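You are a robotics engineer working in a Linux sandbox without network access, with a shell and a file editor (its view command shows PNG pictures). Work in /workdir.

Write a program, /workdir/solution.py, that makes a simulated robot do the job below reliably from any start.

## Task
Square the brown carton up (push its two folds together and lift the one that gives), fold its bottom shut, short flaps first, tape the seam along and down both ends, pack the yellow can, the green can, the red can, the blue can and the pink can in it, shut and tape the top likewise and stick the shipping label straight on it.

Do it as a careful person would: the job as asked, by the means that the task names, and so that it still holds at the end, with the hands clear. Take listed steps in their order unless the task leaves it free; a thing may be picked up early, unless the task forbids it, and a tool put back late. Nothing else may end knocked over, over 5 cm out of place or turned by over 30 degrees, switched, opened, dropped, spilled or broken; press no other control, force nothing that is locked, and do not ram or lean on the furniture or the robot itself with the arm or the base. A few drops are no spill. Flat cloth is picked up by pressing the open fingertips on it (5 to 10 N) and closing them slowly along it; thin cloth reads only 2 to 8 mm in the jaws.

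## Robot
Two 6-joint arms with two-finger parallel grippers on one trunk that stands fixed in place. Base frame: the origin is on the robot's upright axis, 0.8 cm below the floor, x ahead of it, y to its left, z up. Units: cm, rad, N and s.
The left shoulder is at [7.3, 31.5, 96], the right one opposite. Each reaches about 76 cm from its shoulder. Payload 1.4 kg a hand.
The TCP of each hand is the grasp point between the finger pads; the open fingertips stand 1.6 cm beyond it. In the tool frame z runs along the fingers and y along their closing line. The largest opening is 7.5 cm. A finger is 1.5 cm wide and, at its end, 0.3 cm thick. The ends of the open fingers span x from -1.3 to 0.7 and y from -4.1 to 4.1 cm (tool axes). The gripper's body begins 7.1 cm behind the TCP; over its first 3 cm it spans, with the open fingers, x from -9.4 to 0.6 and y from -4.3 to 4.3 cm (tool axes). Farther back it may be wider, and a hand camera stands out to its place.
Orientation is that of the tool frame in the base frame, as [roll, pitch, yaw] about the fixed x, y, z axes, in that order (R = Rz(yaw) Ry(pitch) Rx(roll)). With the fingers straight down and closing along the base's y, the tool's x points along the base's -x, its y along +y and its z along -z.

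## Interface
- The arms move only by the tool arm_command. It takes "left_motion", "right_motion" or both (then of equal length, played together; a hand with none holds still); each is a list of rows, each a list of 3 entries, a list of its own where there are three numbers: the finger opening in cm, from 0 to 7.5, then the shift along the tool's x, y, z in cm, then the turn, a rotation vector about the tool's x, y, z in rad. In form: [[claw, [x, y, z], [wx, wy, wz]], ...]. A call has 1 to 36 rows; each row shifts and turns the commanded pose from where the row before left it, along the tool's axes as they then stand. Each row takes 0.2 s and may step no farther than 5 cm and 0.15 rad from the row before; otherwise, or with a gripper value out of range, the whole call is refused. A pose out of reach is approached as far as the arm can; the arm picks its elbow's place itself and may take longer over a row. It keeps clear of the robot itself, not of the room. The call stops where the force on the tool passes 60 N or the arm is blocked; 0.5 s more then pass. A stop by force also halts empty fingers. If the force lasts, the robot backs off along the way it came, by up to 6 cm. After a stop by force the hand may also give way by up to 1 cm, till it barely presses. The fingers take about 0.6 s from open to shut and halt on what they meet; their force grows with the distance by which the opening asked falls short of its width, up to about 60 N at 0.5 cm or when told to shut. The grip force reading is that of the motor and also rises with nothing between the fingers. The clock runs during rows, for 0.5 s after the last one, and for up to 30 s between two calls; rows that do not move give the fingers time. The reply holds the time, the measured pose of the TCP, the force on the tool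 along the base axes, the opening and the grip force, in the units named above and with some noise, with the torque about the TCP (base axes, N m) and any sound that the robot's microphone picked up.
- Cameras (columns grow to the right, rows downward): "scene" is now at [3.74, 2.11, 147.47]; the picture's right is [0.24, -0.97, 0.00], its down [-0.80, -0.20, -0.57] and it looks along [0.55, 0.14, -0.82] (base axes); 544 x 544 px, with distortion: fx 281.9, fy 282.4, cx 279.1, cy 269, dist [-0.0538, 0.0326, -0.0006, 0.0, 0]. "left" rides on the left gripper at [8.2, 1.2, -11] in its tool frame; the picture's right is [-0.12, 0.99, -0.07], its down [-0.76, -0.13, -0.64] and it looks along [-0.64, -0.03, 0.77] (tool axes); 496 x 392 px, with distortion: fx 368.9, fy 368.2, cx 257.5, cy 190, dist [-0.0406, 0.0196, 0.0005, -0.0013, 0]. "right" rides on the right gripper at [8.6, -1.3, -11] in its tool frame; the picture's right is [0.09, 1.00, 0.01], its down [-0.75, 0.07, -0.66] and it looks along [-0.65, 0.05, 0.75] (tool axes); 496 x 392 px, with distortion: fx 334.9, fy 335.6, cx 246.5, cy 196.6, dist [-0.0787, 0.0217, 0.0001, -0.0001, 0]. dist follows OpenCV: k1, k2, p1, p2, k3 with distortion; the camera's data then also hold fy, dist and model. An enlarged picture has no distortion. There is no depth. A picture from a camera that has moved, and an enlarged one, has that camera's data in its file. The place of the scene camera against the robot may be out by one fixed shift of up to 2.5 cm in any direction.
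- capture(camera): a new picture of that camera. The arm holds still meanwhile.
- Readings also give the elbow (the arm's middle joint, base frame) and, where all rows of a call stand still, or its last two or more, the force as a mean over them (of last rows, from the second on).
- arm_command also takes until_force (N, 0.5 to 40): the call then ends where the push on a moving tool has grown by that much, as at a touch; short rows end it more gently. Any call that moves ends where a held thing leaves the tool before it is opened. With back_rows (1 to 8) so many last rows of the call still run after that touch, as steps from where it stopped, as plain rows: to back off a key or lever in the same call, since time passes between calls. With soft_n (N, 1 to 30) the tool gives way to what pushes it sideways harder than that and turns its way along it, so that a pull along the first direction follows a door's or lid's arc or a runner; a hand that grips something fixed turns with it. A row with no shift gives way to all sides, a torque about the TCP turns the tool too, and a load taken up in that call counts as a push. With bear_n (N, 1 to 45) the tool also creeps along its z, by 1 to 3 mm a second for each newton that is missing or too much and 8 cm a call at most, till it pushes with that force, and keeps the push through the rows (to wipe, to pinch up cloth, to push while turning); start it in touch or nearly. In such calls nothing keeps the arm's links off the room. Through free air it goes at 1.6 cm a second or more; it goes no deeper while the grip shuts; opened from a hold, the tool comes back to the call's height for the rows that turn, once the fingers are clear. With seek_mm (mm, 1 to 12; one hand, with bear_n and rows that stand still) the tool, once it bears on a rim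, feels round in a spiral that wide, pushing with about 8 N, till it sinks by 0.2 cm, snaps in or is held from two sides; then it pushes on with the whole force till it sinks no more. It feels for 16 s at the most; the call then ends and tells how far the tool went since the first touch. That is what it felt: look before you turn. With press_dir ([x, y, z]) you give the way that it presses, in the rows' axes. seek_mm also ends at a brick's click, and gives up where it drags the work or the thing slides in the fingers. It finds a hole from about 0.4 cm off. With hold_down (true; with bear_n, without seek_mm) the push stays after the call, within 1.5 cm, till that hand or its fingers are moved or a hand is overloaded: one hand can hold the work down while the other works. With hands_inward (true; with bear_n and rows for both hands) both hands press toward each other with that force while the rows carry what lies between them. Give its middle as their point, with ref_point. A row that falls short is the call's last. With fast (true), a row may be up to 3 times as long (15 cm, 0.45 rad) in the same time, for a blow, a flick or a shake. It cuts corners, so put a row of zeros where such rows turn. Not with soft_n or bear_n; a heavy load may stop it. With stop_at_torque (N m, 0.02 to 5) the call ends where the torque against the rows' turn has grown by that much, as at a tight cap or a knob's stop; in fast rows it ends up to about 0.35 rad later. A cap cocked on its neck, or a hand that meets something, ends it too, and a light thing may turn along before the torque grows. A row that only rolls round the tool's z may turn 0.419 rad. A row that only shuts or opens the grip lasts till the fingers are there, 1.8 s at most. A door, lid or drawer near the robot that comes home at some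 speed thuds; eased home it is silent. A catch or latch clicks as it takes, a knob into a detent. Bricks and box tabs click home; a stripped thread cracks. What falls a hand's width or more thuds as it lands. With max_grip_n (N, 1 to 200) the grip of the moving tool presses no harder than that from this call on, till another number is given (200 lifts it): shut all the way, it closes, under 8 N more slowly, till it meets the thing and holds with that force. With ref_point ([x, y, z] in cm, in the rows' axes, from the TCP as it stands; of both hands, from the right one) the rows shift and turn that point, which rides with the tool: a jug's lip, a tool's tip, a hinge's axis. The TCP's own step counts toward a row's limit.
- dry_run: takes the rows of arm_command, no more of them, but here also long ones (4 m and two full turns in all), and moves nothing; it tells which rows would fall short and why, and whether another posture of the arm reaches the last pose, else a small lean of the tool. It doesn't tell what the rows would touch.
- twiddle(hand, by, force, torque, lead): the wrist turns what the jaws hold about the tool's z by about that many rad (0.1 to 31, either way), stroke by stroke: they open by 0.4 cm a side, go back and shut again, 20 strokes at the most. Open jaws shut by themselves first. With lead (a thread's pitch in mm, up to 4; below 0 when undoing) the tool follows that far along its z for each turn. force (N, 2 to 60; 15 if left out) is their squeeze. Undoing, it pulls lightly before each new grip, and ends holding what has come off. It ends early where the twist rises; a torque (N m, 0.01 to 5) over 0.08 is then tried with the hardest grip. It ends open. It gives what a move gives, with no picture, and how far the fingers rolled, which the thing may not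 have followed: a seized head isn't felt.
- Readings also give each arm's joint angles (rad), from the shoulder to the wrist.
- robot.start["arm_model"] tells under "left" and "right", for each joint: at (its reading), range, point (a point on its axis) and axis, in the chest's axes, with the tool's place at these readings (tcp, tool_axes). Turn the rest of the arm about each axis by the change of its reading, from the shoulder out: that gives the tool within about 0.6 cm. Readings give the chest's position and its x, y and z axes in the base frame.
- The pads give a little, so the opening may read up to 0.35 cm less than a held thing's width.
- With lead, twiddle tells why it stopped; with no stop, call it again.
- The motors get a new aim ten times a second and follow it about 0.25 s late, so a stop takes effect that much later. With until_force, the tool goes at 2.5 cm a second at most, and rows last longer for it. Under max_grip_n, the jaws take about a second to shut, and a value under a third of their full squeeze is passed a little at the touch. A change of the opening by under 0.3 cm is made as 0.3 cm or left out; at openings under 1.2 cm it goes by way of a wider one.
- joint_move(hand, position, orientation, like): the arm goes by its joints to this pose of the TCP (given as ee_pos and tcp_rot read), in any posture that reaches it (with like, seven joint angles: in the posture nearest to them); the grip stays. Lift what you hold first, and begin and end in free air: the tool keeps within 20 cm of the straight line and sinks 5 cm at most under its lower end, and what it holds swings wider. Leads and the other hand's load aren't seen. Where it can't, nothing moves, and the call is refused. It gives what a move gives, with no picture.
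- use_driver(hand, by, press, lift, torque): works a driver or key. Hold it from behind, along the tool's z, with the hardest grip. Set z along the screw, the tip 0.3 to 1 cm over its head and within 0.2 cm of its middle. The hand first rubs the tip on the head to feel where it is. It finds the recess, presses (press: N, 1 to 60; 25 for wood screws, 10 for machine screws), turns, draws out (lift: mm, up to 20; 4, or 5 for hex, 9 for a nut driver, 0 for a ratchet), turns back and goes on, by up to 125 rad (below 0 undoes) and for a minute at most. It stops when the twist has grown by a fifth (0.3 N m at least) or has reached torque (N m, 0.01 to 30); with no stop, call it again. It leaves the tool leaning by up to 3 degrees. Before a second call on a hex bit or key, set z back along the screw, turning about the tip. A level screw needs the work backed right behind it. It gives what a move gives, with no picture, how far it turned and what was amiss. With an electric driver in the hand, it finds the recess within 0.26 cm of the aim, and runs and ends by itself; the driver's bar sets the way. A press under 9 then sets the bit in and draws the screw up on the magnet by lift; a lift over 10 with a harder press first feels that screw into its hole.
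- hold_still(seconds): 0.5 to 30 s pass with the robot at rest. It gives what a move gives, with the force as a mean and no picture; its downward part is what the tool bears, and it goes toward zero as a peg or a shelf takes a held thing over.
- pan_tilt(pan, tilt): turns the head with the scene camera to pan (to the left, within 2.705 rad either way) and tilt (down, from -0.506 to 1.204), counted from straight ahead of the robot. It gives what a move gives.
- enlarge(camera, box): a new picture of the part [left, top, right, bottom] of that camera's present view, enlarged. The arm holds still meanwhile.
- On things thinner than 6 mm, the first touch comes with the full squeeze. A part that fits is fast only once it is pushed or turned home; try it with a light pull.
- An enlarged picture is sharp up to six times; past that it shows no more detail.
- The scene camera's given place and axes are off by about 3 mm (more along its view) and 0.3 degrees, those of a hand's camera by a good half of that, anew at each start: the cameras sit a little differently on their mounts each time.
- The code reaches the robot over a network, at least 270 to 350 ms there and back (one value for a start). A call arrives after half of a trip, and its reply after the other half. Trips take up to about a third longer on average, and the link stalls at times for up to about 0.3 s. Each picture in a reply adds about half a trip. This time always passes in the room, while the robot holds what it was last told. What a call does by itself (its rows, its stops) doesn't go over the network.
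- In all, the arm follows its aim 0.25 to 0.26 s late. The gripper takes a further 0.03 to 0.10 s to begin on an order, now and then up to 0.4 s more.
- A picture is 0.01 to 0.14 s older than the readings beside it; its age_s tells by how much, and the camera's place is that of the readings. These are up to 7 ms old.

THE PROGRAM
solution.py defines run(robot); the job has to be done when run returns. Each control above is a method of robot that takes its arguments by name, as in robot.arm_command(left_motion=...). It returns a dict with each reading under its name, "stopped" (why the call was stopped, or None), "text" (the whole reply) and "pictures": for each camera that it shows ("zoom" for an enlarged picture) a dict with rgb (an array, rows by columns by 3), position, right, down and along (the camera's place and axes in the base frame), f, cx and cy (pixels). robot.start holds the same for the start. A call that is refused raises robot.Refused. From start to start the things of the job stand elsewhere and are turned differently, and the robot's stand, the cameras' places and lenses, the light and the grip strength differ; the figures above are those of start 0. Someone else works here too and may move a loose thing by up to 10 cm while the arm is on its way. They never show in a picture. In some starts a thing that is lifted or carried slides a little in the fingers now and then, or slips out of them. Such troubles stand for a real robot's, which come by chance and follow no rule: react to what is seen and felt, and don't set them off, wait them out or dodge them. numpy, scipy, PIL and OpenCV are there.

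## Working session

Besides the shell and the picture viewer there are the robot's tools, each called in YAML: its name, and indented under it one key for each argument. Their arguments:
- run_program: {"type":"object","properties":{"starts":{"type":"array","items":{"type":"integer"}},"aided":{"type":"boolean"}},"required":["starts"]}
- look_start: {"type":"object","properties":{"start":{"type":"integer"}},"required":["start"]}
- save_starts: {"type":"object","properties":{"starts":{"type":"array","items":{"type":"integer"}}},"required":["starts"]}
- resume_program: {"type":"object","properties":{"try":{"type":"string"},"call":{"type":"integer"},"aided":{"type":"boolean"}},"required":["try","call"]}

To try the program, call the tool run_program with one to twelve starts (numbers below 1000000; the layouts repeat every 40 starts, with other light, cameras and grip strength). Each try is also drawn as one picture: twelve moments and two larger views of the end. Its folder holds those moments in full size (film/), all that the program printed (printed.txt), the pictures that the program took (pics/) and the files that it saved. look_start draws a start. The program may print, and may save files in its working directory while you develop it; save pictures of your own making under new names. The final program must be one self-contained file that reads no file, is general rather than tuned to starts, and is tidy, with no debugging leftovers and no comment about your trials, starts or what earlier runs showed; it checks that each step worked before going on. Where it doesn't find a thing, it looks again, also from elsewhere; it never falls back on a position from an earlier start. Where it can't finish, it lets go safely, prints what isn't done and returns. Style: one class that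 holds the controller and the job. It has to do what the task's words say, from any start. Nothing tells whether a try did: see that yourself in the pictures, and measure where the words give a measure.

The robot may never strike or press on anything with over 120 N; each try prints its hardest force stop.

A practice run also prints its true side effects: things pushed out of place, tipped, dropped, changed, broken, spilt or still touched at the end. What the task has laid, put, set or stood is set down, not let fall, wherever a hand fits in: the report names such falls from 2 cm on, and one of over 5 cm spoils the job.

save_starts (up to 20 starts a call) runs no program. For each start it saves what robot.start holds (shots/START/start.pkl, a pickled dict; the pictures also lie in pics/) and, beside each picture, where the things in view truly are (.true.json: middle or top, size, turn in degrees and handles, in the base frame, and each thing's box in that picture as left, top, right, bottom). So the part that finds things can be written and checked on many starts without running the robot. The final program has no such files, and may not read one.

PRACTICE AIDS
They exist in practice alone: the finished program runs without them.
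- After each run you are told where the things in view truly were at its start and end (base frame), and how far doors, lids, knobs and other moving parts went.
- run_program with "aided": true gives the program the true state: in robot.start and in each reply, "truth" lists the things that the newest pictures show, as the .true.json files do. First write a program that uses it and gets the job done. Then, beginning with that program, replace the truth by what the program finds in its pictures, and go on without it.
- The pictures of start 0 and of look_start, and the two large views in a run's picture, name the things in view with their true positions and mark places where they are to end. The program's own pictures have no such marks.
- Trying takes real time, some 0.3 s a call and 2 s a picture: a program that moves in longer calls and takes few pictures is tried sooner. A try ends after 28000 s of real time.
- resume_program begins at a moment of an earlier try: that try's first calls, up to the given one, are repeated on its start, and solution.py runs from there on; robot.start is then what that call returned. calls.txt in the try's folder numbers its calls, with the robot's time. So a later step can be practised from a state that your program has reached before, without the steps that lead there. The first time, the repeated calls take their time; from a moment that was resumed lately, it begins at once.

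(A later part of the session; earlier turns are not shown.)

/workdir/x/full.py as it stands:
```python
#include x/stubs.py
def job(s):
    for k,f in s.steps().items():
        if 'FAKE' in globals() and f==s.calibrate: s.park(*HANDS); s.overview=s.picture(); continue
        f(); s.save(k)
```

```bash
cd /workdir && wc -l src/*.py x/stubs.py x/full.py tools/*.py && cat src/00_head.py src/constants.py src/helpers.py src/init.py
```

```text
   191 src/00_head.py
   224 src/10_motion.py
   173 src/20_calib.py
    16 src/30_eyes.py
   121 src/40_cans.py
   165 src/50_square.py
   226 src/55_fold.py
   123 src/60_tape.py
    60 src/70_label.py
    60 src/90_run.py
    18 src/constants.py
    45 src/dev.py
    63 src/helpers.py
     3 src/init.py
    47 x/stubs.py
     5 x/full.py
    18 tools/b.py
    33 tools/cal3.py
    39 tools/cal4.py
    45 tools/cal_ba.py
    38 tools/cal_ba2.py
    24 tools/cal_data.py
     9 tools/ed.py
    67 tools/fake.py
    28 tools/fake_old.py
    22 tools/fitballs.py
    11 tools/jumps.py
    20 tools/layouts.py
    11 tools/mk.py
    14 tools/mont.py
    14 tools/o.py
    20 tools/off.py
    24 tools/pack.py
  1977 total
"""Sets up a flat carton, packs five cans in it, tapes it shut and labels it.

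Units are cm, N and rad in the base frame; the angles of flaps and leans are in degrees.
An "aim" is a tuple (TCP position, tool axes, finger opening, force to exert).
A "box" is a tuple (middle, axes, half sizes), an "arm" one of (side, shoulder, axes of its mount).
"""
import re
from contextlib import suppress
from itertools import product

import cv2
import numpy as np
from scipy.ndimage import map_coordinates
from scipy.spatial.transform import Rotation

rad, deg, norm = np.radians, np.degrees, np.linalg.norm
EYE = np.eye(3)
X, Y, Z = EYE
NIL = np.zeros(3)


def vec(*values):
    return np.array(values, float)


# The robot
HANDS = ('left', 'right')
SIDE = {'left': -1.0, 'right': 1.0}
OTHER = {'left': 'right', 'right': 'left'}
ARMS = {hand: (SIDE[hand], vec(6, -30 * SIDE[hand], 96), EYE) for hand in HANDS}
JOINT_LOW = vec(-2.583, -1.536, 0.035, -1.536, 0.035, -2.059)
JOINT_HIGH = vec(3.019, 2.059, 3.054, 1.536, 3.107, 2.059)
JOINT_STIFFNESS = vec(80, 80, 80, 10, 10, 10)
JOINT_SAG = rad(vec(0, 1.0, 0.33, 2.9, 3.3, 0))
JOINT_PLAY = rad(vec(0.17, 0.04, 0, 0, 0.15, 0.05))
JOINT_LEVER = vec(45, 45, 35, 22, 17, 9)
PARKED = vec(-0.75, 0.1, 1.5, 1.2, 1.57, 0)
WRIST_TO_TCP = vec(4.4, 0, 16.63)
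FINGERTIP = vec(0, 0, 1.6)
TRUNK = [(vec(0, 0, 81.5), EYE, vec(16.2, 45, 3)), (vec(5, 30, 90), EYE, vec(5, 5, 8)),
         (vec(5, -30, 90), EYE, vec(5, 5, 8)), (vec(-5, 0, 115), EYE, vec(4, 4, 35)),
         (vec(2, 0, 150), EYE, vec(7, 7, 7))]
#CONSTANTS


def unit(v):
    return v / norm(v, axis=-1, keepdims=True)


def rotation(rotvec):
    return Rotation.from_rotvec(rotvec).as_matrix()


def rotvec_of(matrix):
    return Rotation.from_matrix(matrix).as_rotvec()


def turn(axis, angle):
    """Rotation about the coordinate axis 0, 1 or 2, for one angle or an array of them."""
    i, j = (axis + 1) % 3, (axis + 2) % 3
    m = np.zeros(np.shape(angle) + (3, 3))
    m[..., axis, axis] = 1
    m[..., i, i] = m[..., j, j] = np.cos(angle)
    m[..., j, i] = np.sin(angle)
    m[..., i, j] = -m[..., j, i]
    return m


def frame(z, x):
    """Axes with the given z, and x as near to the given one as can be."""
    z = unit(z)
    x = unit(x - z * (z @ x))
    return np.column_stack([x, np.cross(z, x), z])


def links(arm, q):
    """Origin and axes of upper arm, forearm, wrist, hand and tool, for one posture or many."""
    s, shoulder, mount = arm
    base = mount @ turn(2, s * q[..., 0])
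    upper = base @ turn(1, q[..., 1])
    fore = upper @ turn(1, q[..., 2])
    wrist = fore @ turn(1, q[..., 3])
    tool = wrist @ turn(0, s * (q[..., 4] - np.pi / 2)) @ turn(2, s * q[..., 5])
    steps = [base @ vec(2, 0, 0), upper @ vec(0, 0, 26.4), fore @ vec(-6, 0, 24.5), wrist @ vec(0, 0, 7.4),
             tool @ WRIST_TO_TCP]
    return list(zip(shoulder + np.cumsum(steps, axis=0), (upper, fore, wrist, tool, tool)))


def forward(arm, q):
    return links(arm, q)[-1]


def inverse(arm, p, axes):
    """Joint angles for a tool pose, and their margin to the limits (below 0: out of reach)."""
    s, shoulder, mount = arm
    w = (p - axes @ WRIST_TO_TCP - shoulder) @ mount
    swing = np.arctan2(w[1], w[0])
    m = turn(2, -swing) @ mount.T @ axes
    pitch = (np.arctan2(m[0, 2], m[2, 2]) + 0.5) % (2 * np.pi) - 0.5
    out, up = np.hypot(w[0], w[1]) - 2 - 7.4 * np.sin(pitch), w[2] - 7.4 * np.cos(pitch)
    upper, fore, span = 26.4, 25.224, np.hypot(out, up)
    bend = np.arccos(np.clip((span ** 2 - upper ** 2 - fore ** 2) / (2 * upper * fore), -1, 1))
    lift = np.arctan2(out, up) - np.arctan2(fore * np.sin(bend), upper + fore * np.cos(bend))
    elbow = bend + 0.2402
    q = vec(s * swing, lift, elbow, pitch - lift - elbow, np.pi / 2 - s * np.arcsin(np.clip(m[1, 2], -1, 1)),
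            s * np.arctan2(m[1, 0], m[1, 1]))
    return q, min((q - JOINT_LOW).min(), (JOINT_HIGH - q).min(), (upper + fore - span) / 10)


def jacobian(arm, q, point):
    """Motion (m) of a point on the tool for each joint's turn."""
    (p0, upper), (p1, _), (p2, wrist), (p3, tool), _ = links(arm, q)
    s, y = arm[0], upper[:, 1]
    axes = np.array([s * Z, y, y, y, s * wrist[:, 0], s * tool[:, 2]])
    return np.cross(axes, point - np.array([arm[1], p0, p1, p2, p3, p3])).T / 100


def hand_balls(opening):
    """Balls (x, y, z, radius) in the tool frame that cover the gripper and its camera."""
    w = opening / 2
    half = np.array([(-0.3, w + 0.1, 0.8, 0.9), (-1, w + 0.2, -1.5, 1.5), (-1.8, w + 0.4, -4.3, 2.3),
                     (-5, w + 0.6, -6, 2), (-1.7, 2, -9, 2.9), (-7, 2, -9, 2.9)])
    middle = [(-4.4, 0, -13, 3.5), (-4.4, 0, -17, 4.5), (8.6, 0, -11.7, 2.5), (3.5, 0, -11.5, 1.6)]
    return np.vstack([middle, half, half * vec(1, -1, 1, 1)])


def arm_balls(arm, postures, balls):
    """Middles and radii of balls that cover the arm and the given balls on its tool."""
    _, (elbow, fore), (_, wrist), (neck, _), (p, tool) = links(arm, postures)
    arm = [elbow, neck + wrist @ vec(-6.7, 0, 0)] + [elbow + fore @ vec(-6, 0, z) for z in (4, 9, 14, 19, 24.5)]
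    on_tool = p[:, None] + np.einsum('nij,kj->nki', tool, balls[:, :3])
    return np.hstack([np.stack(arm, 1), on_tool]), np.r_[5, 4.7, 4, 3.5, 3.5, 3.5, 4.5, balls[:, 3]]


def box_gap(points, box):
    middle, axes, half = box
    d = np.abs((points - middle) @ axes) - half
    return norm(np.maximum(d, 0), axis=-1) + np.minimum(d.max(-1), 0)


def project(picture, points):
    """Pixels of points of the base frame."""
    local = (points - picture['position']) @ picture['axes']
    n = local[..., :2] / local[..., 2:]
    r2 = (n ** 2).sum(-1, keepdims=True)
    return picture['centre'] + picture['focus'] * n * (1 + picture['k'][0] * r2 + picture['k'][1] * r2 ** 2)


def rays(picture, pixels):
    """Directions in the base frame that pixels look along."""
    n = seen = (pixels - picture['centre']) / picture['focus']
    for _ in range(5):
        r2 = (n ** 2).sum(-1, keepdims=True)
        n = seen / (1 + picture['k'][0] * r2 + picture['k'][1] * r2 ** 2)
    return unit(n @ picture['axes'][:, :2].T + picture['axes'][:, 2])


def on_level(picture, pixels, height):
    """Points at a given height that pixels show."""
    d = rays(picture, pixels)
    return picture['position'] + d * (height - picture['position'][2]) / d[..., 2:]


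def fit(errors, x, tolerances):
    """Gauss-Newton; errors(x) gives the measurements' errors, weighed robustly, and the priors' ones."""
    for tolerance in tolerances:
        measured, prior = errors(x)
        now = np.r_[measured, prior]
        weight = np.r_[(1 + (measured / tolerance) ** 2) ** -0.5, np.ones(len(prior))]
        slope = np.array([np.concatenate(errors(x + step)) - now for step in 1e-3 * np.eye(len(x))]) * 1e3
        x = x - np.linalg.lstsq((slope * weight).T, now * weight, rcond=None)[0]
    return x
#HELPERS


class CartonPacker:
    """The controller of both arms, the eyes and the job. A step that fails raises RuntimeError."""

    def __init__(self, robot):
        self.robot = robot
        self.reading = dict(robot.start)
        self.arm = dict(ARMS)
        self.joint_offset = {hand: np.zeros(6) for hand in HANDS}
        self.camera_offset = np.zeros(6)
        self.obstacles = {'table': (vec(60, 0, 43), EYE, vec(45, 90, 43))}
        self.aim, self.posture, self.commanded = {}, {}, {}
        self.last_way = {hand: np.zeros(6) for hand in HANDS}
        self.held = {hand: None for hand in HANDS}
        for hand in HANDS:
            self.take_over(hand, self.opening(hand))
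#INIT

# The carton. Its frame has x along the seam and lies in the middle of the upper rim; while the carton is
# flat or on its side, it lies on the table under the middle of the lower long wall.
LENGTH, WIDTH, HEIGHT, FLAP, BOARD = 21.2, 15.2, 11.1, 7.5, 0.37

# The cans: x and y in the carton, and the heading, tilt and lean that keep the hand off the upright flaps
SLOTS = {'yellow': (6.8, -3.6, 180, 44, 11), 'green': (-0.2, -3.6, 180, -3, 11), 'red': (-7, -3.6, 180, -3, 11),
         'blue': (3.9, 3.9, 90, 3, 0), 'pink': (-3.9, 3.9, 90, 3, 0)}

# The tape gun. Its frame lies in its middle, with x along the handle toward the roll.
GUN_ROLLER, GUN_ROLL, GUN_GRIP = vec(14.15, -5.05, 0), vec(2.9, 0.95, 0), vec(-6.2, -1.6, -0.7)
GUN_PARTS = {'gun handle': (vec(-9, -1.6, -0.8), vec(6.3, 1.2, 2.1)), 'gun roll': (GUN_ROLL, vec(5.1, 5.1, 2.9)),
             'gun nose': (vec(11.5, -3.5, 0), vec(3.8, 2.8, 2.9))}
GUN_BALLS = np.array([(-14, -1.6, 0, 1.6), (-11, -1.6, 0, 1.6), (13, -4, 0, 3), (9.5, -3, 0, 3)]
                     + [(2.9 + 3 * np.cos(a), 0.95 + 3 * np.sin(a), 0, 3) for a in np.arange(6) * np.pi / 3])

# The shipping label. Its frame lies in its middle, with x from the free end toward the feeder.
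LABEL, FEEDER = vec(11.4, 7.6), vec(11.8, 12, 7.5)


def plan_view(picture, middle, axes, half, density):
    """The picture laid on the plane of the first two axes; columns run along the first, rows along the second."""
    a, b = (np.arange(-round(h * density), round(h * density) + 1) / density for h in half)
    pixels = project(picture, middle + a[None, :, None] * axes[:, 0] + b[:, None, None] * axes[:, 1])
    return cv2.remap(picture['rgb'], pixels.astype(np.float32), None, cv2.INTER_LINEAR)


def opened(mask, size):
    """The mask without what is thinner than size."""
    disc = cv2.getStructuringElement(cv2.MORPH_ELLIPSE, (size, size))
    return cv2.morphologyEx(mask.astype(np.uint8), cv2.MORPH_OPEN, disc)


def blobs(mask):
    """The pixels of each connected part of a mask, the largest first."""
    count, parts, stats, _ = cv2.connectedComponentsWithStats(mask.astype(np.uint8))
    return [np.argwhere(parts == i)[:, ::-1] for i in sorted(range(1, count), key=lambda i: -stats[i, 4])]


def yaw_of(pose):
    return np.arctan2(pose[1][1, 0], pose[1][0, 0])


def between(a, b, t):
    """The pose part of the way from one pose to another."""
    return a[0] + (b[0] - a[0]) * t, a[1] @ rotation(rotvec_of(a[1].T @ b[1]) * t)


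def apart(a, b):
    """How far two poses are from each other; a turn counts as it moves a point 10 cm out."""
    return norm(a[0] - b[0]) + 10 * norm(a[1][:, 0] - b[1][:, 0])


def placed(pose, aim):
    """An aim given in the frame of a pose."""
    return pose[0] + pose[1] @ aim[0], pose[1] @ aim[1], aim[2], pose[1] @ aim[3]


def changed(aim, shift=NIL, opening=None, force=NIL):
    return aim[0] + shift, aim[1], aim[2] if opening is None else opening, force


def touch(point, axes, opening=0, force=NIL):
    """The aim that has the middle of the fingertips at a point."""
    return point - axes @ FINGERTIP, axes, opening, force


def downward(heading, tilt):
    """Tool axes with the camera toward a heading, and the fingers down and tilted away from it."""
    return turn(2, heading) @ turn(1, rad(tilt)) @ frame(-Z, X)


def on_flap(out, ahead, angle, radius, force=0, opening=0, tilt=20, shift=NIL):
    """The aim (carton frame) with the outer finger's tip on the outer face of the flap on the side out.

    The hand tilts outward; along the hinge the fingers lean by ahead, with the camera behind them.
    """
    hinge = out * LENGTH / 2 - 0.3 * Z if out[0] else out * WIDTH / 2
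    flap, hand = (rotation(np.cross(out, Z) * rad(a)) for a in (angle, -tilt))
    point = hinge + flap @ (radius * Z + 0.2 * out) - hand @ out * opening / 2 + shift
    return touch(point, frame(hand @ -Z + ahead, -ahead), opening, -force * flap @ out)
        self.overview = self.white = self.table = self.table_outline = self.bench = None
        self.carton = self.stance = self.shear = self.flaps = None
        self.cans, self.can_radius, self.gun, self.gun_home, self.label = {}, None, None, None, None
```

```bash
cd /workdir && cat src/10_motion.py
```

```text
    # ------------------------------------------------------------------ readings

    def call(self, name, **arguments):
        reply = getattr(self.robot, name)(**arguments)
        self.reading.update(reply)
        return reply

    def opening(self, hand):
        return self.reading[hand + '_opening']

    def read_pose(self, hand):
        return (vec(*self.reading[hand + '_ee_pos']),
                Rotation.from_euler('xyz', self.reading[hand + '_tcp_rot']).as_matrix())

    def joint_error(self, hand, q):
        """What the joints' readings lack: zero errors, sag and play."""
        neck, axes = links(ARMS[hand], q)[3]
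        lever = jacobian(ARMS[hand], q, neck + axes @ vec(1, 0, 6))[2]
        return self.joint_offset[hand] - JOINT_SAG * lever - JOINT_PLAY * self.last_way[hand]

    def joints(self, hand):
        q = inverse(ARMS[hand], *self.read_pose(hand))[0]
        return q + self.joint_error(hand, q)

    def pose(self, hand):
        return forward(self.arm[hand], self.joints(hand))

    def tip(self, hand, pose=None):
        """The point that works: between the fingertips, or on the thing held."""
        p, axes = (pose or self.pose(hand))[:2]
        return p + axes @ (self.held[hand]['tip'] if self.held[hand] else FINGERTIP)

    def lag(self, hand):
        """Where the working point is, seen from where it is meant to be."""
        return self.tip(hand) - self.tip(hand, self.aim[hand])

    def push(self, hand):
        """The force that the working point exerts, from the give of the soft joints."""
        q, trust = self.joints(hand), 1 / vec(0.4, 1.2, 0.8, 0.1, 0.1, 0.1)
        torque = JOINT_STIFFNESS * (self.posture[hand] - q)
        lever = jacobian(self.arm[hand], q, self.tip(hand)) * trust
        return self.aim[hand][3] + np.linalg.lstsq(lever.T, torque * trust, rcond=None)[0]

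    # ------------------------------------------------------------------ motion

    def take_over(self, hand, opening, reset=False):
        """Goes on from where the hand is. The robot does so after a stop; else it has to be reset."""
        self.commanded[hand] = self.read_pose(hand)
        if reset:
            with suppress(self.robot.Refused):
                self.call('joint_move', hand=hand, position=self.reading[hand + '_ee_pos'],
                          orientation=self.reading[hand + '_tcp_rot'])
        self.posture[hand] = self.joints(hand)
        self.aim[hand] = (*self.pose(hand), float(np.clip(opening, 0, 7.5)), NIL)

    def within_reach(self, hand, aim):
        """The aim, leant a little about its working point if the arm would hardly reach it otherwise."""
        def leant(spin):
            return tip + rotation(spin) @ (aim[0] - tip), rotation(spin) @ aim[1], *aim[2:]

        tip, lean = self.tip(hand, aim), NIL
        for _ in range(6):
            margin = self.margin(hand, leant(lean))
            if margin > 0.09:
                break
            slope = vec(*[self.margin(hand, leant(lean + 0.01 * axis)) - margin for axis in EYE]) / 0.01
            lean = lean + slope * (0.1 - margin) / (slope @ slope + 1e-6)
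            lean = lean / max(norm(lean) / 0.4, 1)
        self.leant = max(getattr(self, 'leant', 0), deg(norm(lean)))  #DEV
        return leant(lean)

    def lead(self, hand, aim):
        """The pose to command so that the soft joints reach the aim against friction, load and force."""
        p, axes, _, force = self.within_reach(hand, aim)
        q = np.clip(inverse(self.arm[hand], p, axes)[0], JOINT_LOW, JOINT_HIGH)
        friction = vec(4.5, 0.39 * norm((p - axes @ WRIST_TO_TCP - ARMS[hand][1])[:2]), 10, 8, 7, 7) / 1000
        self.last_way[hand] = np.clip(self.last_way[hand] + 2 * (q - self.posture[hand]) / friction, -1, 1)
        self.posture[hand], self.aim[hand] = q, aim
        torque = force @ jacobian(self.arm[hand], q, self.tip(hand, aim))
        if self.held[hand]:
            torque += self.held[hand]['weight'] * jacobian(self.arm[hand], q, p + axes @ self.held[hand]['middle'])[2]
        q = q - self.joint_error(hand, q) + friction * self.last_way[hand] + torque / JOINT_STIFFNESS
        q[2] = max(q[2], 0.3)
        return forward(ARMS[hand], np.clip(q, JOINT_LOW + 0.02, JOINT_HIGH - 0.02))

    def rows_for(self, aims):
        """Rows of arm_command that take the hands on to their next aims."""
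        steps = {}
        for hand, aim in aims.items():
            p, axes = self.commanded[hand]
            self.commanded[hand] = new = self.lead(hand, aim)
            steps[hand] = (float(aim[2]), (new[0] - p) @ axes, rotvec_of(axes.T @ new[1]))
        n = 1 + int(max(max(norm(shift) / 4.9, norm(spin) / 0.148) for _, shift, spin in steps.values()))
        return [{hand: [opening, (shift @ rotation(spin * i / n) / n).tolist(), (spin / n).tolist()]
                 for hand, (opening, shift, spin) in steps.items()} for i in range(n)]

    def play(self, paths):
        """Runs lists of closely spaced aims, one list a hand, and gives the text of the replies."""
        aims = [dict(zip(paths, step)) for step in zip(*paths.values())]
        rows, done, text = [], 0, ''
        while rows or done < len(aims):
            while done < len(aims) and len(rows) < 36:
                rows += [(done, row) for row in self.rows_for(aims[done])]
                done += 1
            batch, rows = rows[:36], rows[36:]
            reply = self.call('arm_command', **{h + '_motion': [row[h] for _, row in batch] for h in paths})
            text += reply['text']
            trouble = reply['stopped'] or ('out of reach' if 'out of reach' in reply['text'] else None)
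            if trouble:
                for hand in paths:
                    self.take_over(hand, batch[0][1][hand][0], trouble == 'out of reach')
                loss = re.search(r'row (\d+) \((\w+) hand\): the held thing left', trouble)
                if not loss or self.held[loss[2]]:
                    raise RuntimeError(f'a move failed: {trouble}')
                rows, done = [], min(batch[min(int(loss[1]), len(batch)) - 1][0] + 1, len(aims) - 1)
        return text

    def move(self, pose=(NIL, EYE), step=1.5, spin=0.1, dwell=0, **ways):
        """Straight moves of left and right through an aim or a list of them, given in the frame of a pose.

        Step and spin are the most for a row; dwell is a number of rows at rest after the move.
        """
        ways = {hand: [self.aim[hand]] + [placed(pose, aim) for aim in (way if isinstance(way, list) else [way])]
                for hand, way in ways.items()}
        paths = {hand: [] for hand in ways}
        for k in range(1, max(map(len, ways.values()))):
            legs = {hand: (way[min(k, len(way)) - 1], way[min(k, len(way) - 1)]) for hand, way in ways.items()}
            n = 1 + int(max(max(norm(b[0] - a[0]) / step, norm(rotvec_of(a[1].T @ b[1])) / spin,
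                                norm(b[3] - a[3]) / 3) for a, b in legs.values()) - 1e-6)
            for hand, (a, b) in legs.items():
                paths[hand] += [(*between(a, b, t), b[2], a[3] + (b[3] - a[3]) * t) for t in np.arange(1, n + 1) / n]
        return self.play({hand: path + path[-1:] * dwell for hand, path in paths.items()})

    def move_both(self, pose, aim_of, waypoints, **options):
        """Both hands through aim_of(hand, *waypoint)."""
        self.move(pose, **{hand: [aim_of(hand, *w) for w in waypoints] for hand in HANDS}, **options)

    def nudge(self, hand, shift, step=1.5):
        self.move(step=step, **{hand: changed(self.aim[hand], shift)})

    def grip(self, opening, *hands):
        self.move(dwell=2, **{hand: changed(self.aim[hand], opening=opening) for hand in hands})

    def margin(self, hand, *aims):
        """How far the joints stay from their limits in all of the aims."""
        return min(inverse(self.arm[hand], *aim[:2])[1] for aim in aims)

    def balls_at(self, hand, *aims):
        """Middles and radii of balls that cover the arm in all of the aims."""
        postures = np.array([inverse(self.arm[hand], *aim[:2])[0] for aim in aims])
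        points, radii = arm_balls(self.arm[hand], postures, hand_balls(aims[0][2]))
        return points.reshape(-1, 3), np.tile(radii, len(aims))

    def gaps(self, balls, *ignored):
        """The gap between some balls and each obstacle."""
        return {name: (box_gap(balls[0], box) - balls[1]).min()
                for name, box in [*self.obstacles.items(), *enumerate(TRUNK)] if name not in ignored}

    def clearance(self, hand, postures, opening):
        """Least gap from the arm and its load to the other arm, the trunk and the obstacles."""
        def balls(h, w):
            return np.vstack([hand_balls(w)] + ([self.held[h]['balls']] if self.held[h] else []))

        other = OTHER[hand]
        points, radii = arm_balls(self.arm[hand], np.atleast_2d(postures), balls(hand, opening))
        others, their_radii = arm_balls(self.arm[other], self.posture[other][None], balls(other, self.aim[other][2]))
        gap = (norm(points[:, :, None] - others[0], axis=-1) - their_radii).min(-1) - 1
        for box in TRUNK + list(self.obstacles.values()):
            gap = np.minimum(gap, box_gap(points, box))
        return (gap - radii).min(1)

    def route(self, hand, start, goal, opening):
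        """Postures that lead from start to goal round the obstacles."""
        def distance(a, b):
            return norm((a - b) * JOINT_LEVER, axis=-1)

        def free(a, b):
            q = np.linspace(a, b, int(distance(a, b) / 2) + 2)
            needed = np.minimum(ends[0] + 0.15 * distance(q, start), ends[1] + 0.15 * distance(q, goal)) - 0.2
            return (self.clearance(hand, q, opening) > np.minimum(2.5, needed)).all()

        ends = self.clearance(hand, [start, goal], opening)
        if free(start, goal):
            return [start, goal]
        random = np.random.default_rng(0)
        trees, found = ([[start]], [[goal]]), []
        for i in range(2000):
            q = start + (goal - start) * random.uniform(-0.1, 1.1)
            q = q + random.normal(size=6) * random.uniform(2, 12 + i / 40) / JOINT_LEVER
            q = np.clip(q, JOINT_LOW + vec(0.1, 0.1, 0.5, 0.1, 0.1, 0.1), JOINT_HIGH - 0.1)
            if self.clearance(hand, q, opening)[0] < 2.5:
                continue
            grown = []
            for tree in trees:
                for path in tree[:1] + sorted(tree[1:], key=lambda branch: distance(branch[-1], q))[:1]:
                    if free(path[-1], q):
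                        tree.append(path + [q])
                        grown.append(tree[-1])
                        break
            if len(grown) == 2:
                found.append(np.array(grown[0] + grown[1][-2::-1]))
            if found and i > 80:
                return min(found, key=lambda way: distance(way[1:], way[:-1]).sum())
        raise RuntimeError(f'the {hand} arm finds no free way')

    def travel(self, hand, aim, pose=(NIL, EYE)):
        """Goes through free air to an aim; the fingers change their opening half way."""
        goal, margin = inverse(self.arm[hand], *self.within_reach(hand, placed(pose, aim))[:2])
        if margin < 0:
            raise RuntimeError(f'the {hand} arm does not reach')
        before = self.aim[hand][2]
        way = self.route(hand, self.posture[hand], goal, max(aim[2], before))
        poses = []
        for a, b in zip(way, way[1:]):
            p, axes = forward(self.arm[hand], np.linspace(a, b, 21))
            spins = rotvec_of(axes[:-1].transpose(0, 2, 1) @ axes[1:])
            n = 1 + int(20 * max(norm(np.diff(p, axis=0), axis=1).max() / 4.3, norm(spins, axis=1).max() / 0.13))
            poses += zip(*forward(self.arm[hand], np.linspace(a, b, n + 1)[1:]))
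        self.play({hand: [(*pose, before if i < len(poses) // 2 else aim[2], NIL) for i, pose in enumerate(poses)]})

    def park(self, *hands):
        for hand in hands:
            self.travel(hand, (*forward(self.arm[hand], PARKED), 7.5, NIL))
```

```bash
cd /workdir && cat src/20_calib.py src/30_eyes.py src/40_cans.py
```

```text
    # ------------------------------------------------------------------ cameras

    def picture(self, camera='scene', at=None, half=None):
        """A picture with its camera's corrected pose; with at, an enlarged one of that spot of the scene."""
        if at is None:
            raw = self.call('capture', camera=camera)['pictures'][camera]
        else:
            size = self.overview['rgb'].shape[0]
            r = min(size / 2, half * self.overview['focus'][0] / ((at - self.overview['position'])
                                                                  @ self.overview['axes'][:, 2]))
            u = np.clip(project(self.overview, at), r, size - r)
            raw = self.call('enlarge', camera=camera, box=[int(v) for v in np.r_[u - r, u + r]])['pictures']['zoom']
        position, axes = vec(*raw['position']), frame(vec(*raw['along']), vec(*raw['right']))
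        if camera == 'scene':
            position, axes = position + self.camera_offset[:3], rotation(self.camera_offset[3:]) @ axes
        else:
            (read_p, read_axes), (p, true_axes) = self.read_pose(camera), self.pose(camera)
            correction = true_axes @ read_axes.T
            position, axes = p + correction @ (position - read_p), correction @ axes
        return {'rgb': np.asarray(raw['rgb'], np.uint8), 'position': position, 'axes': axes,
                'focus': vec(raw['f'], raw.get('fy', raw['f'])), 'centre': vec(raw['cx'], raw['cy']),
                'k': raw.get('dist', (0, 0))}

    @staticmethod
    def features(picture):
        grey = cv2.normalize(cv2.cvtColor(picture['rgb'], cv2.COLOR_RGB2GRAY), None, 0, 255, cv2.NORM_MINMAX)
        points, looks = cv2.SIFT_create(1500, contrastThreshold=0.03).detectAndCompute(grey, None)
        return np.array([point.pt for point in points]), looks

    def find_leaflet(self):
        """The rough middle of the leaflet: where the table holds the most print."""
        points = on_level(self.overview, self.features(self.overview)[0], 85)
        points = points[(points[:, 0] > 45) & (norm(points[:, :2], axis=1) < 105)]
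        near = norm(points[:, None] - points, axis=-1) < 18
        return points[near[near.sum(1).argmax()]].mean(0)

    def tour(self, hand, poses, opening, stops):
        """Visits some of the poses, as unlike each other as can be, and yields at each."""
        choice = np.array([q for q, margin in (inverse(self.arm[hand], *pose) for pose in poses) if margin > 0.2])
        choice = choice[self.clearance(hand, choice, opening) > 3]
        chosen = [PARKED]
        for _ in range(min(stops, len(choice))):
            apart = norm((choice[:, None] - np.array(chosen)) * vec(3, 2, 2, 1, 1, 0.7), axis=-1)
            chosen.append(choice[apart.min(1).argmax()])
        del chosen[0]
        while chosen:
            q = chosen.pop(np.abs(chosen - self.posture[hand]).max(1).argmin())
            self.travel(hand, (*forward(self.arm[hand], q), opening, NIL))
            yield

    @staticmethod
    def poses_facing(hand, target):
        """Poses in which the hand's camera sees the target."""
        random = np.random.default_rng(0)
        for _ in range(1500):
            eye = random.uniform((18, -18, 94), (48, 40, 128)) * vec(1, -SIDE[hand], 1)
            axes = frame(target - eye, random.normal(size=3)) @ frame(vec(-0.54, 0, 0.84), X).T
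            yield eye - axes @ vec(8.4, 0, -11), axes

    def poses_showing_tip(self, hand):
        """Poses in which the scene camera sees the shut fingers' tip against a light ground."""
        random, eye = np.random.default_rng(0), self.overview['position']
        brightness = self.overview['rgb'].max(2)
        light = cv2.erode(brightness, np.ones((21, 21))) > 0.5 * self.white.max()
        for _ in range(2500):
            tip = random.uniform((26, -12, 88), (52, 26, 103)) * vec(1, -SIDE[hand], 1)
            axes = frame(vec(0, 0.5 * SIDE[hand], -1) + 0.6 * random.normal(size=3), random.normal(size=3))
            sight, pose = unit(tip - eye), (tip - axes @ FINGERTIP, axes)
            column, row = project(self.overview, tip).astype(int)
            q, margin = inverse(self.arm[hand], *pose)
            if margin > 0.2 and light[row, column] and abs(sight @ axes[:, 2]) < 0.6:
                points, radii = arm_balls(self.arm[hand], q[None], hand_balls(0))
                off = norm(np.cross(points[0] - tip - 1.5 * axes[:, 2], sight), axis=1)
                if (off > radii + 1)[radii > 1.55].all():
                    yield pose

    def sight_tip(self, hand):
        """The ray from the scene camera to the shut fingers' tip."""
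        p, axes = self.pose(hand)
        picture = self.picture(at=p + axes @ FINGERTIP, half=5)
        root, end = project(picture, np.array([p, p + axes @ FINGERTIP]))
        brightness = cv2.GaussianBlur(picture['rgb'].max(2), (0, 0), 1.5)
        near = norm(np.indices(brightness.shape).T - len(brightness) / 2, axis=-1) < 0.37 * len(brightness)
        dark = near & (brightness < np.percentile(brightness, (3, 80)) @ (0.6, 0.4))
        for pixels in blobs(opened(dark, 9))[:1]:
            along = pixels @ unit(end - root)
            pixels = pixels[along > along.max() - 35]
            if pixels.std(0).max() < 22:
                return [(hand, self.joints(hand), rays(picture, pixels.mean(0)))]
        return []

    def sight_leaflet(self, hand, sheet, print_on_sheet):
        """Rays from the scene camera and from the hand's one (tool frame) to the same bits of print."""
        picture = self.picture(hand)
        points, looks = self.features(picture)
        pairs = cv2.BFMatcher().knnMatch(looks, print_on_sheet[1], k=2) if len(points) else []
        pairs = np.array([(a.queryIdx, a.trainIdx) for a, b in pairs if a.distance < 0.8 * b.distance])
        if len(pairs) < 15:
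            return []
        here, there = points[pairs[:, 0]], print_on_sheet[0][pairs[:, 1]]
        good = np.flatnonzero(cv2.findHomography(there, here, cv2.RANSAC, 3)[1])
        if len(np.unique(there[good], axis=0)) < 12:
            return []
        good = good[np.linspace(0, len(good) - 1, min(len(good), 50)).astype(int)]
        p, axes = self.pose(hand)
        return [(hand, self.joints(hand), rays(sheet, there[good]), (picture['position'] - p) @ axes,
                 rays(picture, here[good]) @ axes)]

    def adjust(self, sights, leaflet):
        """Fits the arms and the cameras so that the rays of all sights meet; the leaflet is a plane."""
        spread = {'joints': np.tile(rad([1.2, 1.2, 1.2, 3, 3, 3]), (2, 1)),
                  'mounts': np.tile([0.7, 0.7, 0.3, 0.01, 0.012, 0.005], (2, 1)),
                  'cameras': np.tile([0.2, 0.2, 0.2, 0.0035, 0.0035, 0.0035], (2, 1)),
                  'scene': vec(1.2, 1.2, 1.2, 0.0035, 0.0035, 0.0035), 'plane': vec(8, 0.5, 0.5),
                  'scatter': np.full((len(sights), 6), rad(0.1))}
        ends = np.cumsum([s.size for s in spread.values()])
        to_leaflet = leaflet - self.overview['position']

        def unpack(x):
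            v = {name: s * part.reshape(s.shape) for (name, s), part in zip(spread.items(), np.split(x, ends))}
            return v, {hand: (SIDE[hand], ARMS[hand][1] + m[:3], rotation(m[3:] - 0.01 * Y))
                       for hand, m in zip(HANDS, v['mounts'])}

        def errors(x):
            v, arms = unpack(x)
            eye, head, misses = self.overview['position'] + v['scene'][:3], rotation(v['scene'][3:]), []
            normal = frame(to_leaflet, Z) @ vec(*v['plane'][1:], 1)
            postures = np.array([sight[1] for sight in sights]) + v['scatter']
            for hand, offset, camera in zip(HANDS, v['joints'], v['cameras']):
                lens = rotation(camera[3:])
                for (owner, _, seen, *own), p, axes in zip(sights, *forward(arms[hand], postures + offset)):
                    seen = seen @ head.T
                    if owner == hand and own:
                        points = eye + seen * ((norm(to_leaflet) + v['plane'][0]) / (seen @ normal))[:, None]
                        meant = unit(points - p - axes @ (own[0] + camera[:3]))
                        misses.append(500 * (meant - own[1] @ (axes @ lens).T).ravel())
                    elif owner == hand:
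                        misses.append(np.cross(p + 1.3 * axes[:, 2] - eye, seen) / 0.08)
            self.misses = misses  #DEV
            return np.concatenate(misses), x

        v, self.arm = unpack(fit(errors, np.zeros(ends[-1]), [100, 20, 4, 1.5, 1.5]))
        self.joint_offset, self.camera_offset = dict(zip(HANDS, v['joints'])), v['scene']
        self.log('tips', [round(0.08 * float(norm(m)), 2) for m in self.misses if len(m) == 3], 'views', [round(float(np.median(abs(m))), 1) for m in self.misses if len(m) > 3], 'scatter', deg(v['scatter']).std(), 'joints', deg(v['joints']).round(1).tolist(), 'scene', v['scene'][:3])  #DEV
        eye = self.overview['position'] + v['scene'][:3]
        return eye + to_leaflet + v['plane'][0] * unit(to_leaflet), unit(frame(to_leaflet, Z) @ vec(*v['plane'][1:], 1))

    def calibrate(self):
        """Finds the errors of the arms and of the scene camera from views of the leaflet and the fingertips."""
        self.park(*HANDS)
        self.call('pan_tilt', pan=0, tilt=0.95)
        self.overview = self.picture()
        self.white = np.median(plan_view(self.overview, vec(50, 0, 74), EYE, (20, 55), 1).reshape(-1, 3), axis=0)
        middle = self.find_leaflet()
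        self.obstacles['leaflet'] = (middle, frame(Z, middle), vec(12, 24, 15))
        sheet = self.picture(at=middle, half=24)
        print_on_sheet, sights = self.features(sheet), []
        for hand in HANDS:
            before = len(sights)
            for _ in self.tour(hand, self.poses_facing(hand, middle), 7.5, 7):
                sights += self.sight_leaflet(hand, sheet, print_on_sheet)
            for _ in self.tour(hand, self.poses_showing_tip(hand), 0, 10):
                sights += self.sight_tip(hand)
            self.park(hand)
            if len(sights) - before < 7:
                raise RuntimeError(f'the {hand} hand is not seen well enough')
        self.dump('sights', (sights, middle))  #DEV
        middle, normal = self.adjust(sights, middle)
        self.obstacles['leaflet'] = (middle, frame(normal, Z), vec(18, 25, 1))
        self.overview = self.picture()
        for hand in HANDS:
            self.take_over(hand, 7.5, True)

    # ------------------------------------------------------------------ finding things

    def find_table_outline(self):
        """The hull of the plain, table-coloured parts of the overview; the place of work keeps off its edge."""
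        view = plan_view(self.overview, vec(55, 0, self.table), EYE, (40, 85), 2).astype(np.float32)
        shade = np.log((cv2.GaussianBlur(view, (0, 0), 1) + 10) / (self.white + 10))
        change = cv2.morphologyEx(shade, cv2.MORPH_GRADIENT, np.ones((3, 3))).max(2)
        plain = opened((change < 0.1) & (np.ptp(shade, axis=2) < 0.12) & (shade.mean(2) > -0.45), 5)
        parts = [pixels / 2 + vec(15, -85) for pixels in blobs(plain)]
        parts = [part for part in parts if (abs(part - vec(52, 0)) < vec(14, 40)).all(1).sum() > 20]
        self.table_outline = cv2.convexHull(np.vstack(parts).astype(np.float32))
        self.bench = vec(41 + np.clip(11 - self.inside_table((41, 3)), 0, 2.5), 0, self.table)

    def inside_table(self, point):
        return cv2.pointPolygonTest(self.table_outline, (float(point[0]), float(point[1])), True)

    # ------------------------------------------------------------------ cans

    def note_can(self, colour, top):
        half = vec(self.can_radius, self.can_radius, (top[2] - self.table) / 2)
        self.cans[colour], self.obstacles[colour] = top, (top - half[2] * Z, EYE, half)

    @staticmethod
    def at_can(top, heading, tilt, opening=7.5):
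        """The aim with the finger pads just below the shoulder of an upright can."""
        axes = downward(heading, tilt)
        return top - (2.1 + tilt / 50) * Z - axes[:, 2], axes, opening, NIL

    def can_grasp(self, hand, colour, top, tilts, lift=12):
        """The best tilt and aim for a can with its top at a point, or None."""
        choice = []
        for tilt in tilts:
            for heading in rad(np.arange(0, 360, 10)):
                aim = self.at_can(top, heading, tilt)
                margin = self.margin(hand, aim, changed(aim, lift * Z))
                if margin > 0.1:
                    gap = min(self.gaps(self.balls_at(hand, aim), colour).values())
                    choice += [(min(gap, 1.5) + 3 * min(margin, 0.5) - abs(tilt - 15) / 40, tilt, aim)] * int(gap > -0.3)
        return max(choice, key=lambda entry: entry[0])[1:] if choice else None

    def take_can(self, hand, colour, tilt):
        """Grips a can and gives the aim in which it was gripped."""
        for _ in range(4):
            top = self.cans[colour]
            grasp = self.can_grasp(hand, colour, top, [tilt]) or self.can_grasp(hand, colour, top, [tilt], 0)
            if grasp is None:
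                raise RuntimeError(f'the {colour} can is out of reach')
            self.travel(hand, changed(grasp[1], 7 * Z))
            self.see_can(colour, hand)
            if norm(self.cans[colour] - top) < 1.5:
                aim = changed(grasp[1], self.cans[colour] - top)
                self.move(**{hand: [changed(aim, 4 * Z), aim]})
                self.grip(0, hand)
                self.show('gripped', [hand])  #DEV
                if abs(self.opening(hand) - 2 * self.can_radius) < 0.8:
                    axis = (np.linspace(self.cans[colour], vec(*self.cans[colour][:2], self.table), 5) - aim[0]) @ aim[1]
                    self.held[hand] = {'tip': axis[4], 'top': axis[0], 'weight': 2, 'middle': axis[2],
                                       'balls': np.c_[axis[1:4], [self.can_radius + 0.4] * 3]}
                    del self.obstacles[colour]
                    return aim
                self.grip(7.5, hand)
                self.nudge(hand, 7 * Z)
        raise RuntimeError(f'the {colour} can could not be gripped')

    def set_can_down(self, hand, colour, aim, opening):
        self.move(step=0.8, **{hand: [changed(aim, 1.2 * Z, 0), changed(aim, -0.1 * Z, 0, -2 * Z)]})
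        self.note_can(colour, aim[0] + aim[1] @ self.held[hand]['top'])
        self.held[hand] = None
        self.move(dwell=3, **{hand: changed(aim, opening=opening)})

    def shift_can(self, colour, zone=None):
        """Stands a can on a free spot outside a zone of balls, where it can be gripped for packing."""
        top = self.cans[colour]
        spots = np.array([(x, y, top[2]) for x in range(22, 64, 2) for y in range(22, 70, 2)])
        spots = spots[[self.inside_table(spot) > 6 for spot in spots]]
        boxes = [box for name, box in self.obstacles.items() if name not in (colour, 'table')]
        ways = np.linspace(top, spots, 25) * vec(1, 1, 0) + (self.table + 2.5) * Z
        room = np.min([box_gap(ways, box) for box in boxes], axis=0) - self.can_radius
        free = room.min(0) > np.minimum(room[0], 1) - 0.1
        cost = (norm(spots - top, axis=1) + 25 * ~free + 10 * np.maximum(4.5 - room[-1], 0)
                + 2 * np.maximum(norm((spots - ARMS['left'][1])[:, :2], axis=1) - 44, 0))
        allowed = room[-1] > 2
        if zone:
            for depth in (0, 4, 8):
                allowed &= (norm(spots[:, None] - depth * Z - zone[0], axis=-1) - zone[1]).min(1) > self.can_radius + 2.5
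        for hand, for_good in product(HANDS, (True, False)):
            tilts = [tilt for tilt in (0, 15, 30, 45, 55, 63) if self.can_grasp(hand, colour, top, [tilt], 3)]
            for i in sorted(np.flatnonzero(allowed), key=cost.__getitem__):
                grasp = self.can_grasp(hand, colour, top, [tilt for tilt in tilts if self.can_grasp(hand, colour, spots[i], [tilt], 3)], 3)
                if grasp and (self.can_grasp('left', colour, spots[i], [SLOTS[colour][3]]) if for_good else zone):
                    return self.carry_can(hand, colour, grasp[0], spots[i], free[i])
        raise RuntimeError(f'there is no free spot for the {colour} can')

    def carry_can(self, hand, colour, tilt, spot, way_free):
        """Takes a can to a spot, just above the table where the way is free."""
        top = self.cans[colour]
        start, end = self.take_can(hand, colour, tilt), self.can_grasp(hand, colour, spot, [tilt], 3)[1]
        postures = np.linspace(*(inverse(self.arm[hand], *aim[:2])[0] for aim in (start, end)), 9)
        way = [(start[0] + (end[0] - start[0]) * k / 8 + 1.8 * Z, downward(yaw_of(forward(self.arm[hand], q)), tilt), 0, NIL)
               for k, q in enumerate(postures)]
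        if way_free and norm(self.cans[colour] - top) < 1 and self.margin(hand, *way) > 0.05 \
                and min(self.gaps(self.balls_at(hand, start, *way)).values()) > -0.3:
            self.move(step=2.5, **{hand: way})
        else:
            self.nudge(hand, 11 * Z)
            self.travel(hand, changed(end, 11 * Z, 0))
        self.set_can_down(hand, colour, end, 7.5)
        self.nudge(hand, 7 * Z)
        if hand == 'right':
            self.park(hand)

    def pack_can(self, colour):
        def over_slot(rise, opening=0):
            """High up, the arm does not reach with its fingers straight down, so that the can goes in aslant."""
            high = np.interp(rise, (10, 20), (0, 1))
            top = vec(x, y, 2 * BOARD - HEIGHT + self.can_radius * np.sin(rad(lean))) + turn(0, -rad(lean)) @ Z * height
            slant = turn(1, -high * rad(max(20 - tilt, 0))) @ turn(0, -rad(lean))
            return placed((top * vec(1 - high / 2, 1 - high, 1) + rise * Z, slant),
                          self.at_can(NIL, rad(heading), tilt, opening))

        x, y, heading, tilt, lean = SLOTS[colour]
        if self.can_grasp('left', colour, self.cans[colour], [tilt]) is None:
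            self.shift_can(colour)
        self.take_can('left', colour, tilt)
        height, loose = self.cans[colour][2] - self.table, self.opening('left') + 0.9
        self.nudge('left', 11 * Z, 2.5)
        self.approach(left=lambda: over_slot(20.5))
        self.picture('left')  #DEV
        self.move(self.carton, left=[over_slot(rise) for rise in (20, 10)], step=2)
        self.move(self.carton, left=over_slot(2), step=1)
        self.snap('in', self.carton[0]); self.show('in', ['left'])  #DEV
        self.set_can_down('left', colour, placed(self.carton, over_slot(0)), loose)
        del self.obstacles[colour]
        self.show('set', ['left'])  #DEV
        self.move(self.carton, left=[over_slot(rise, loose) for rise in (1, 2, 3, 10, 15)], step=2)
        self.see_carton()
```

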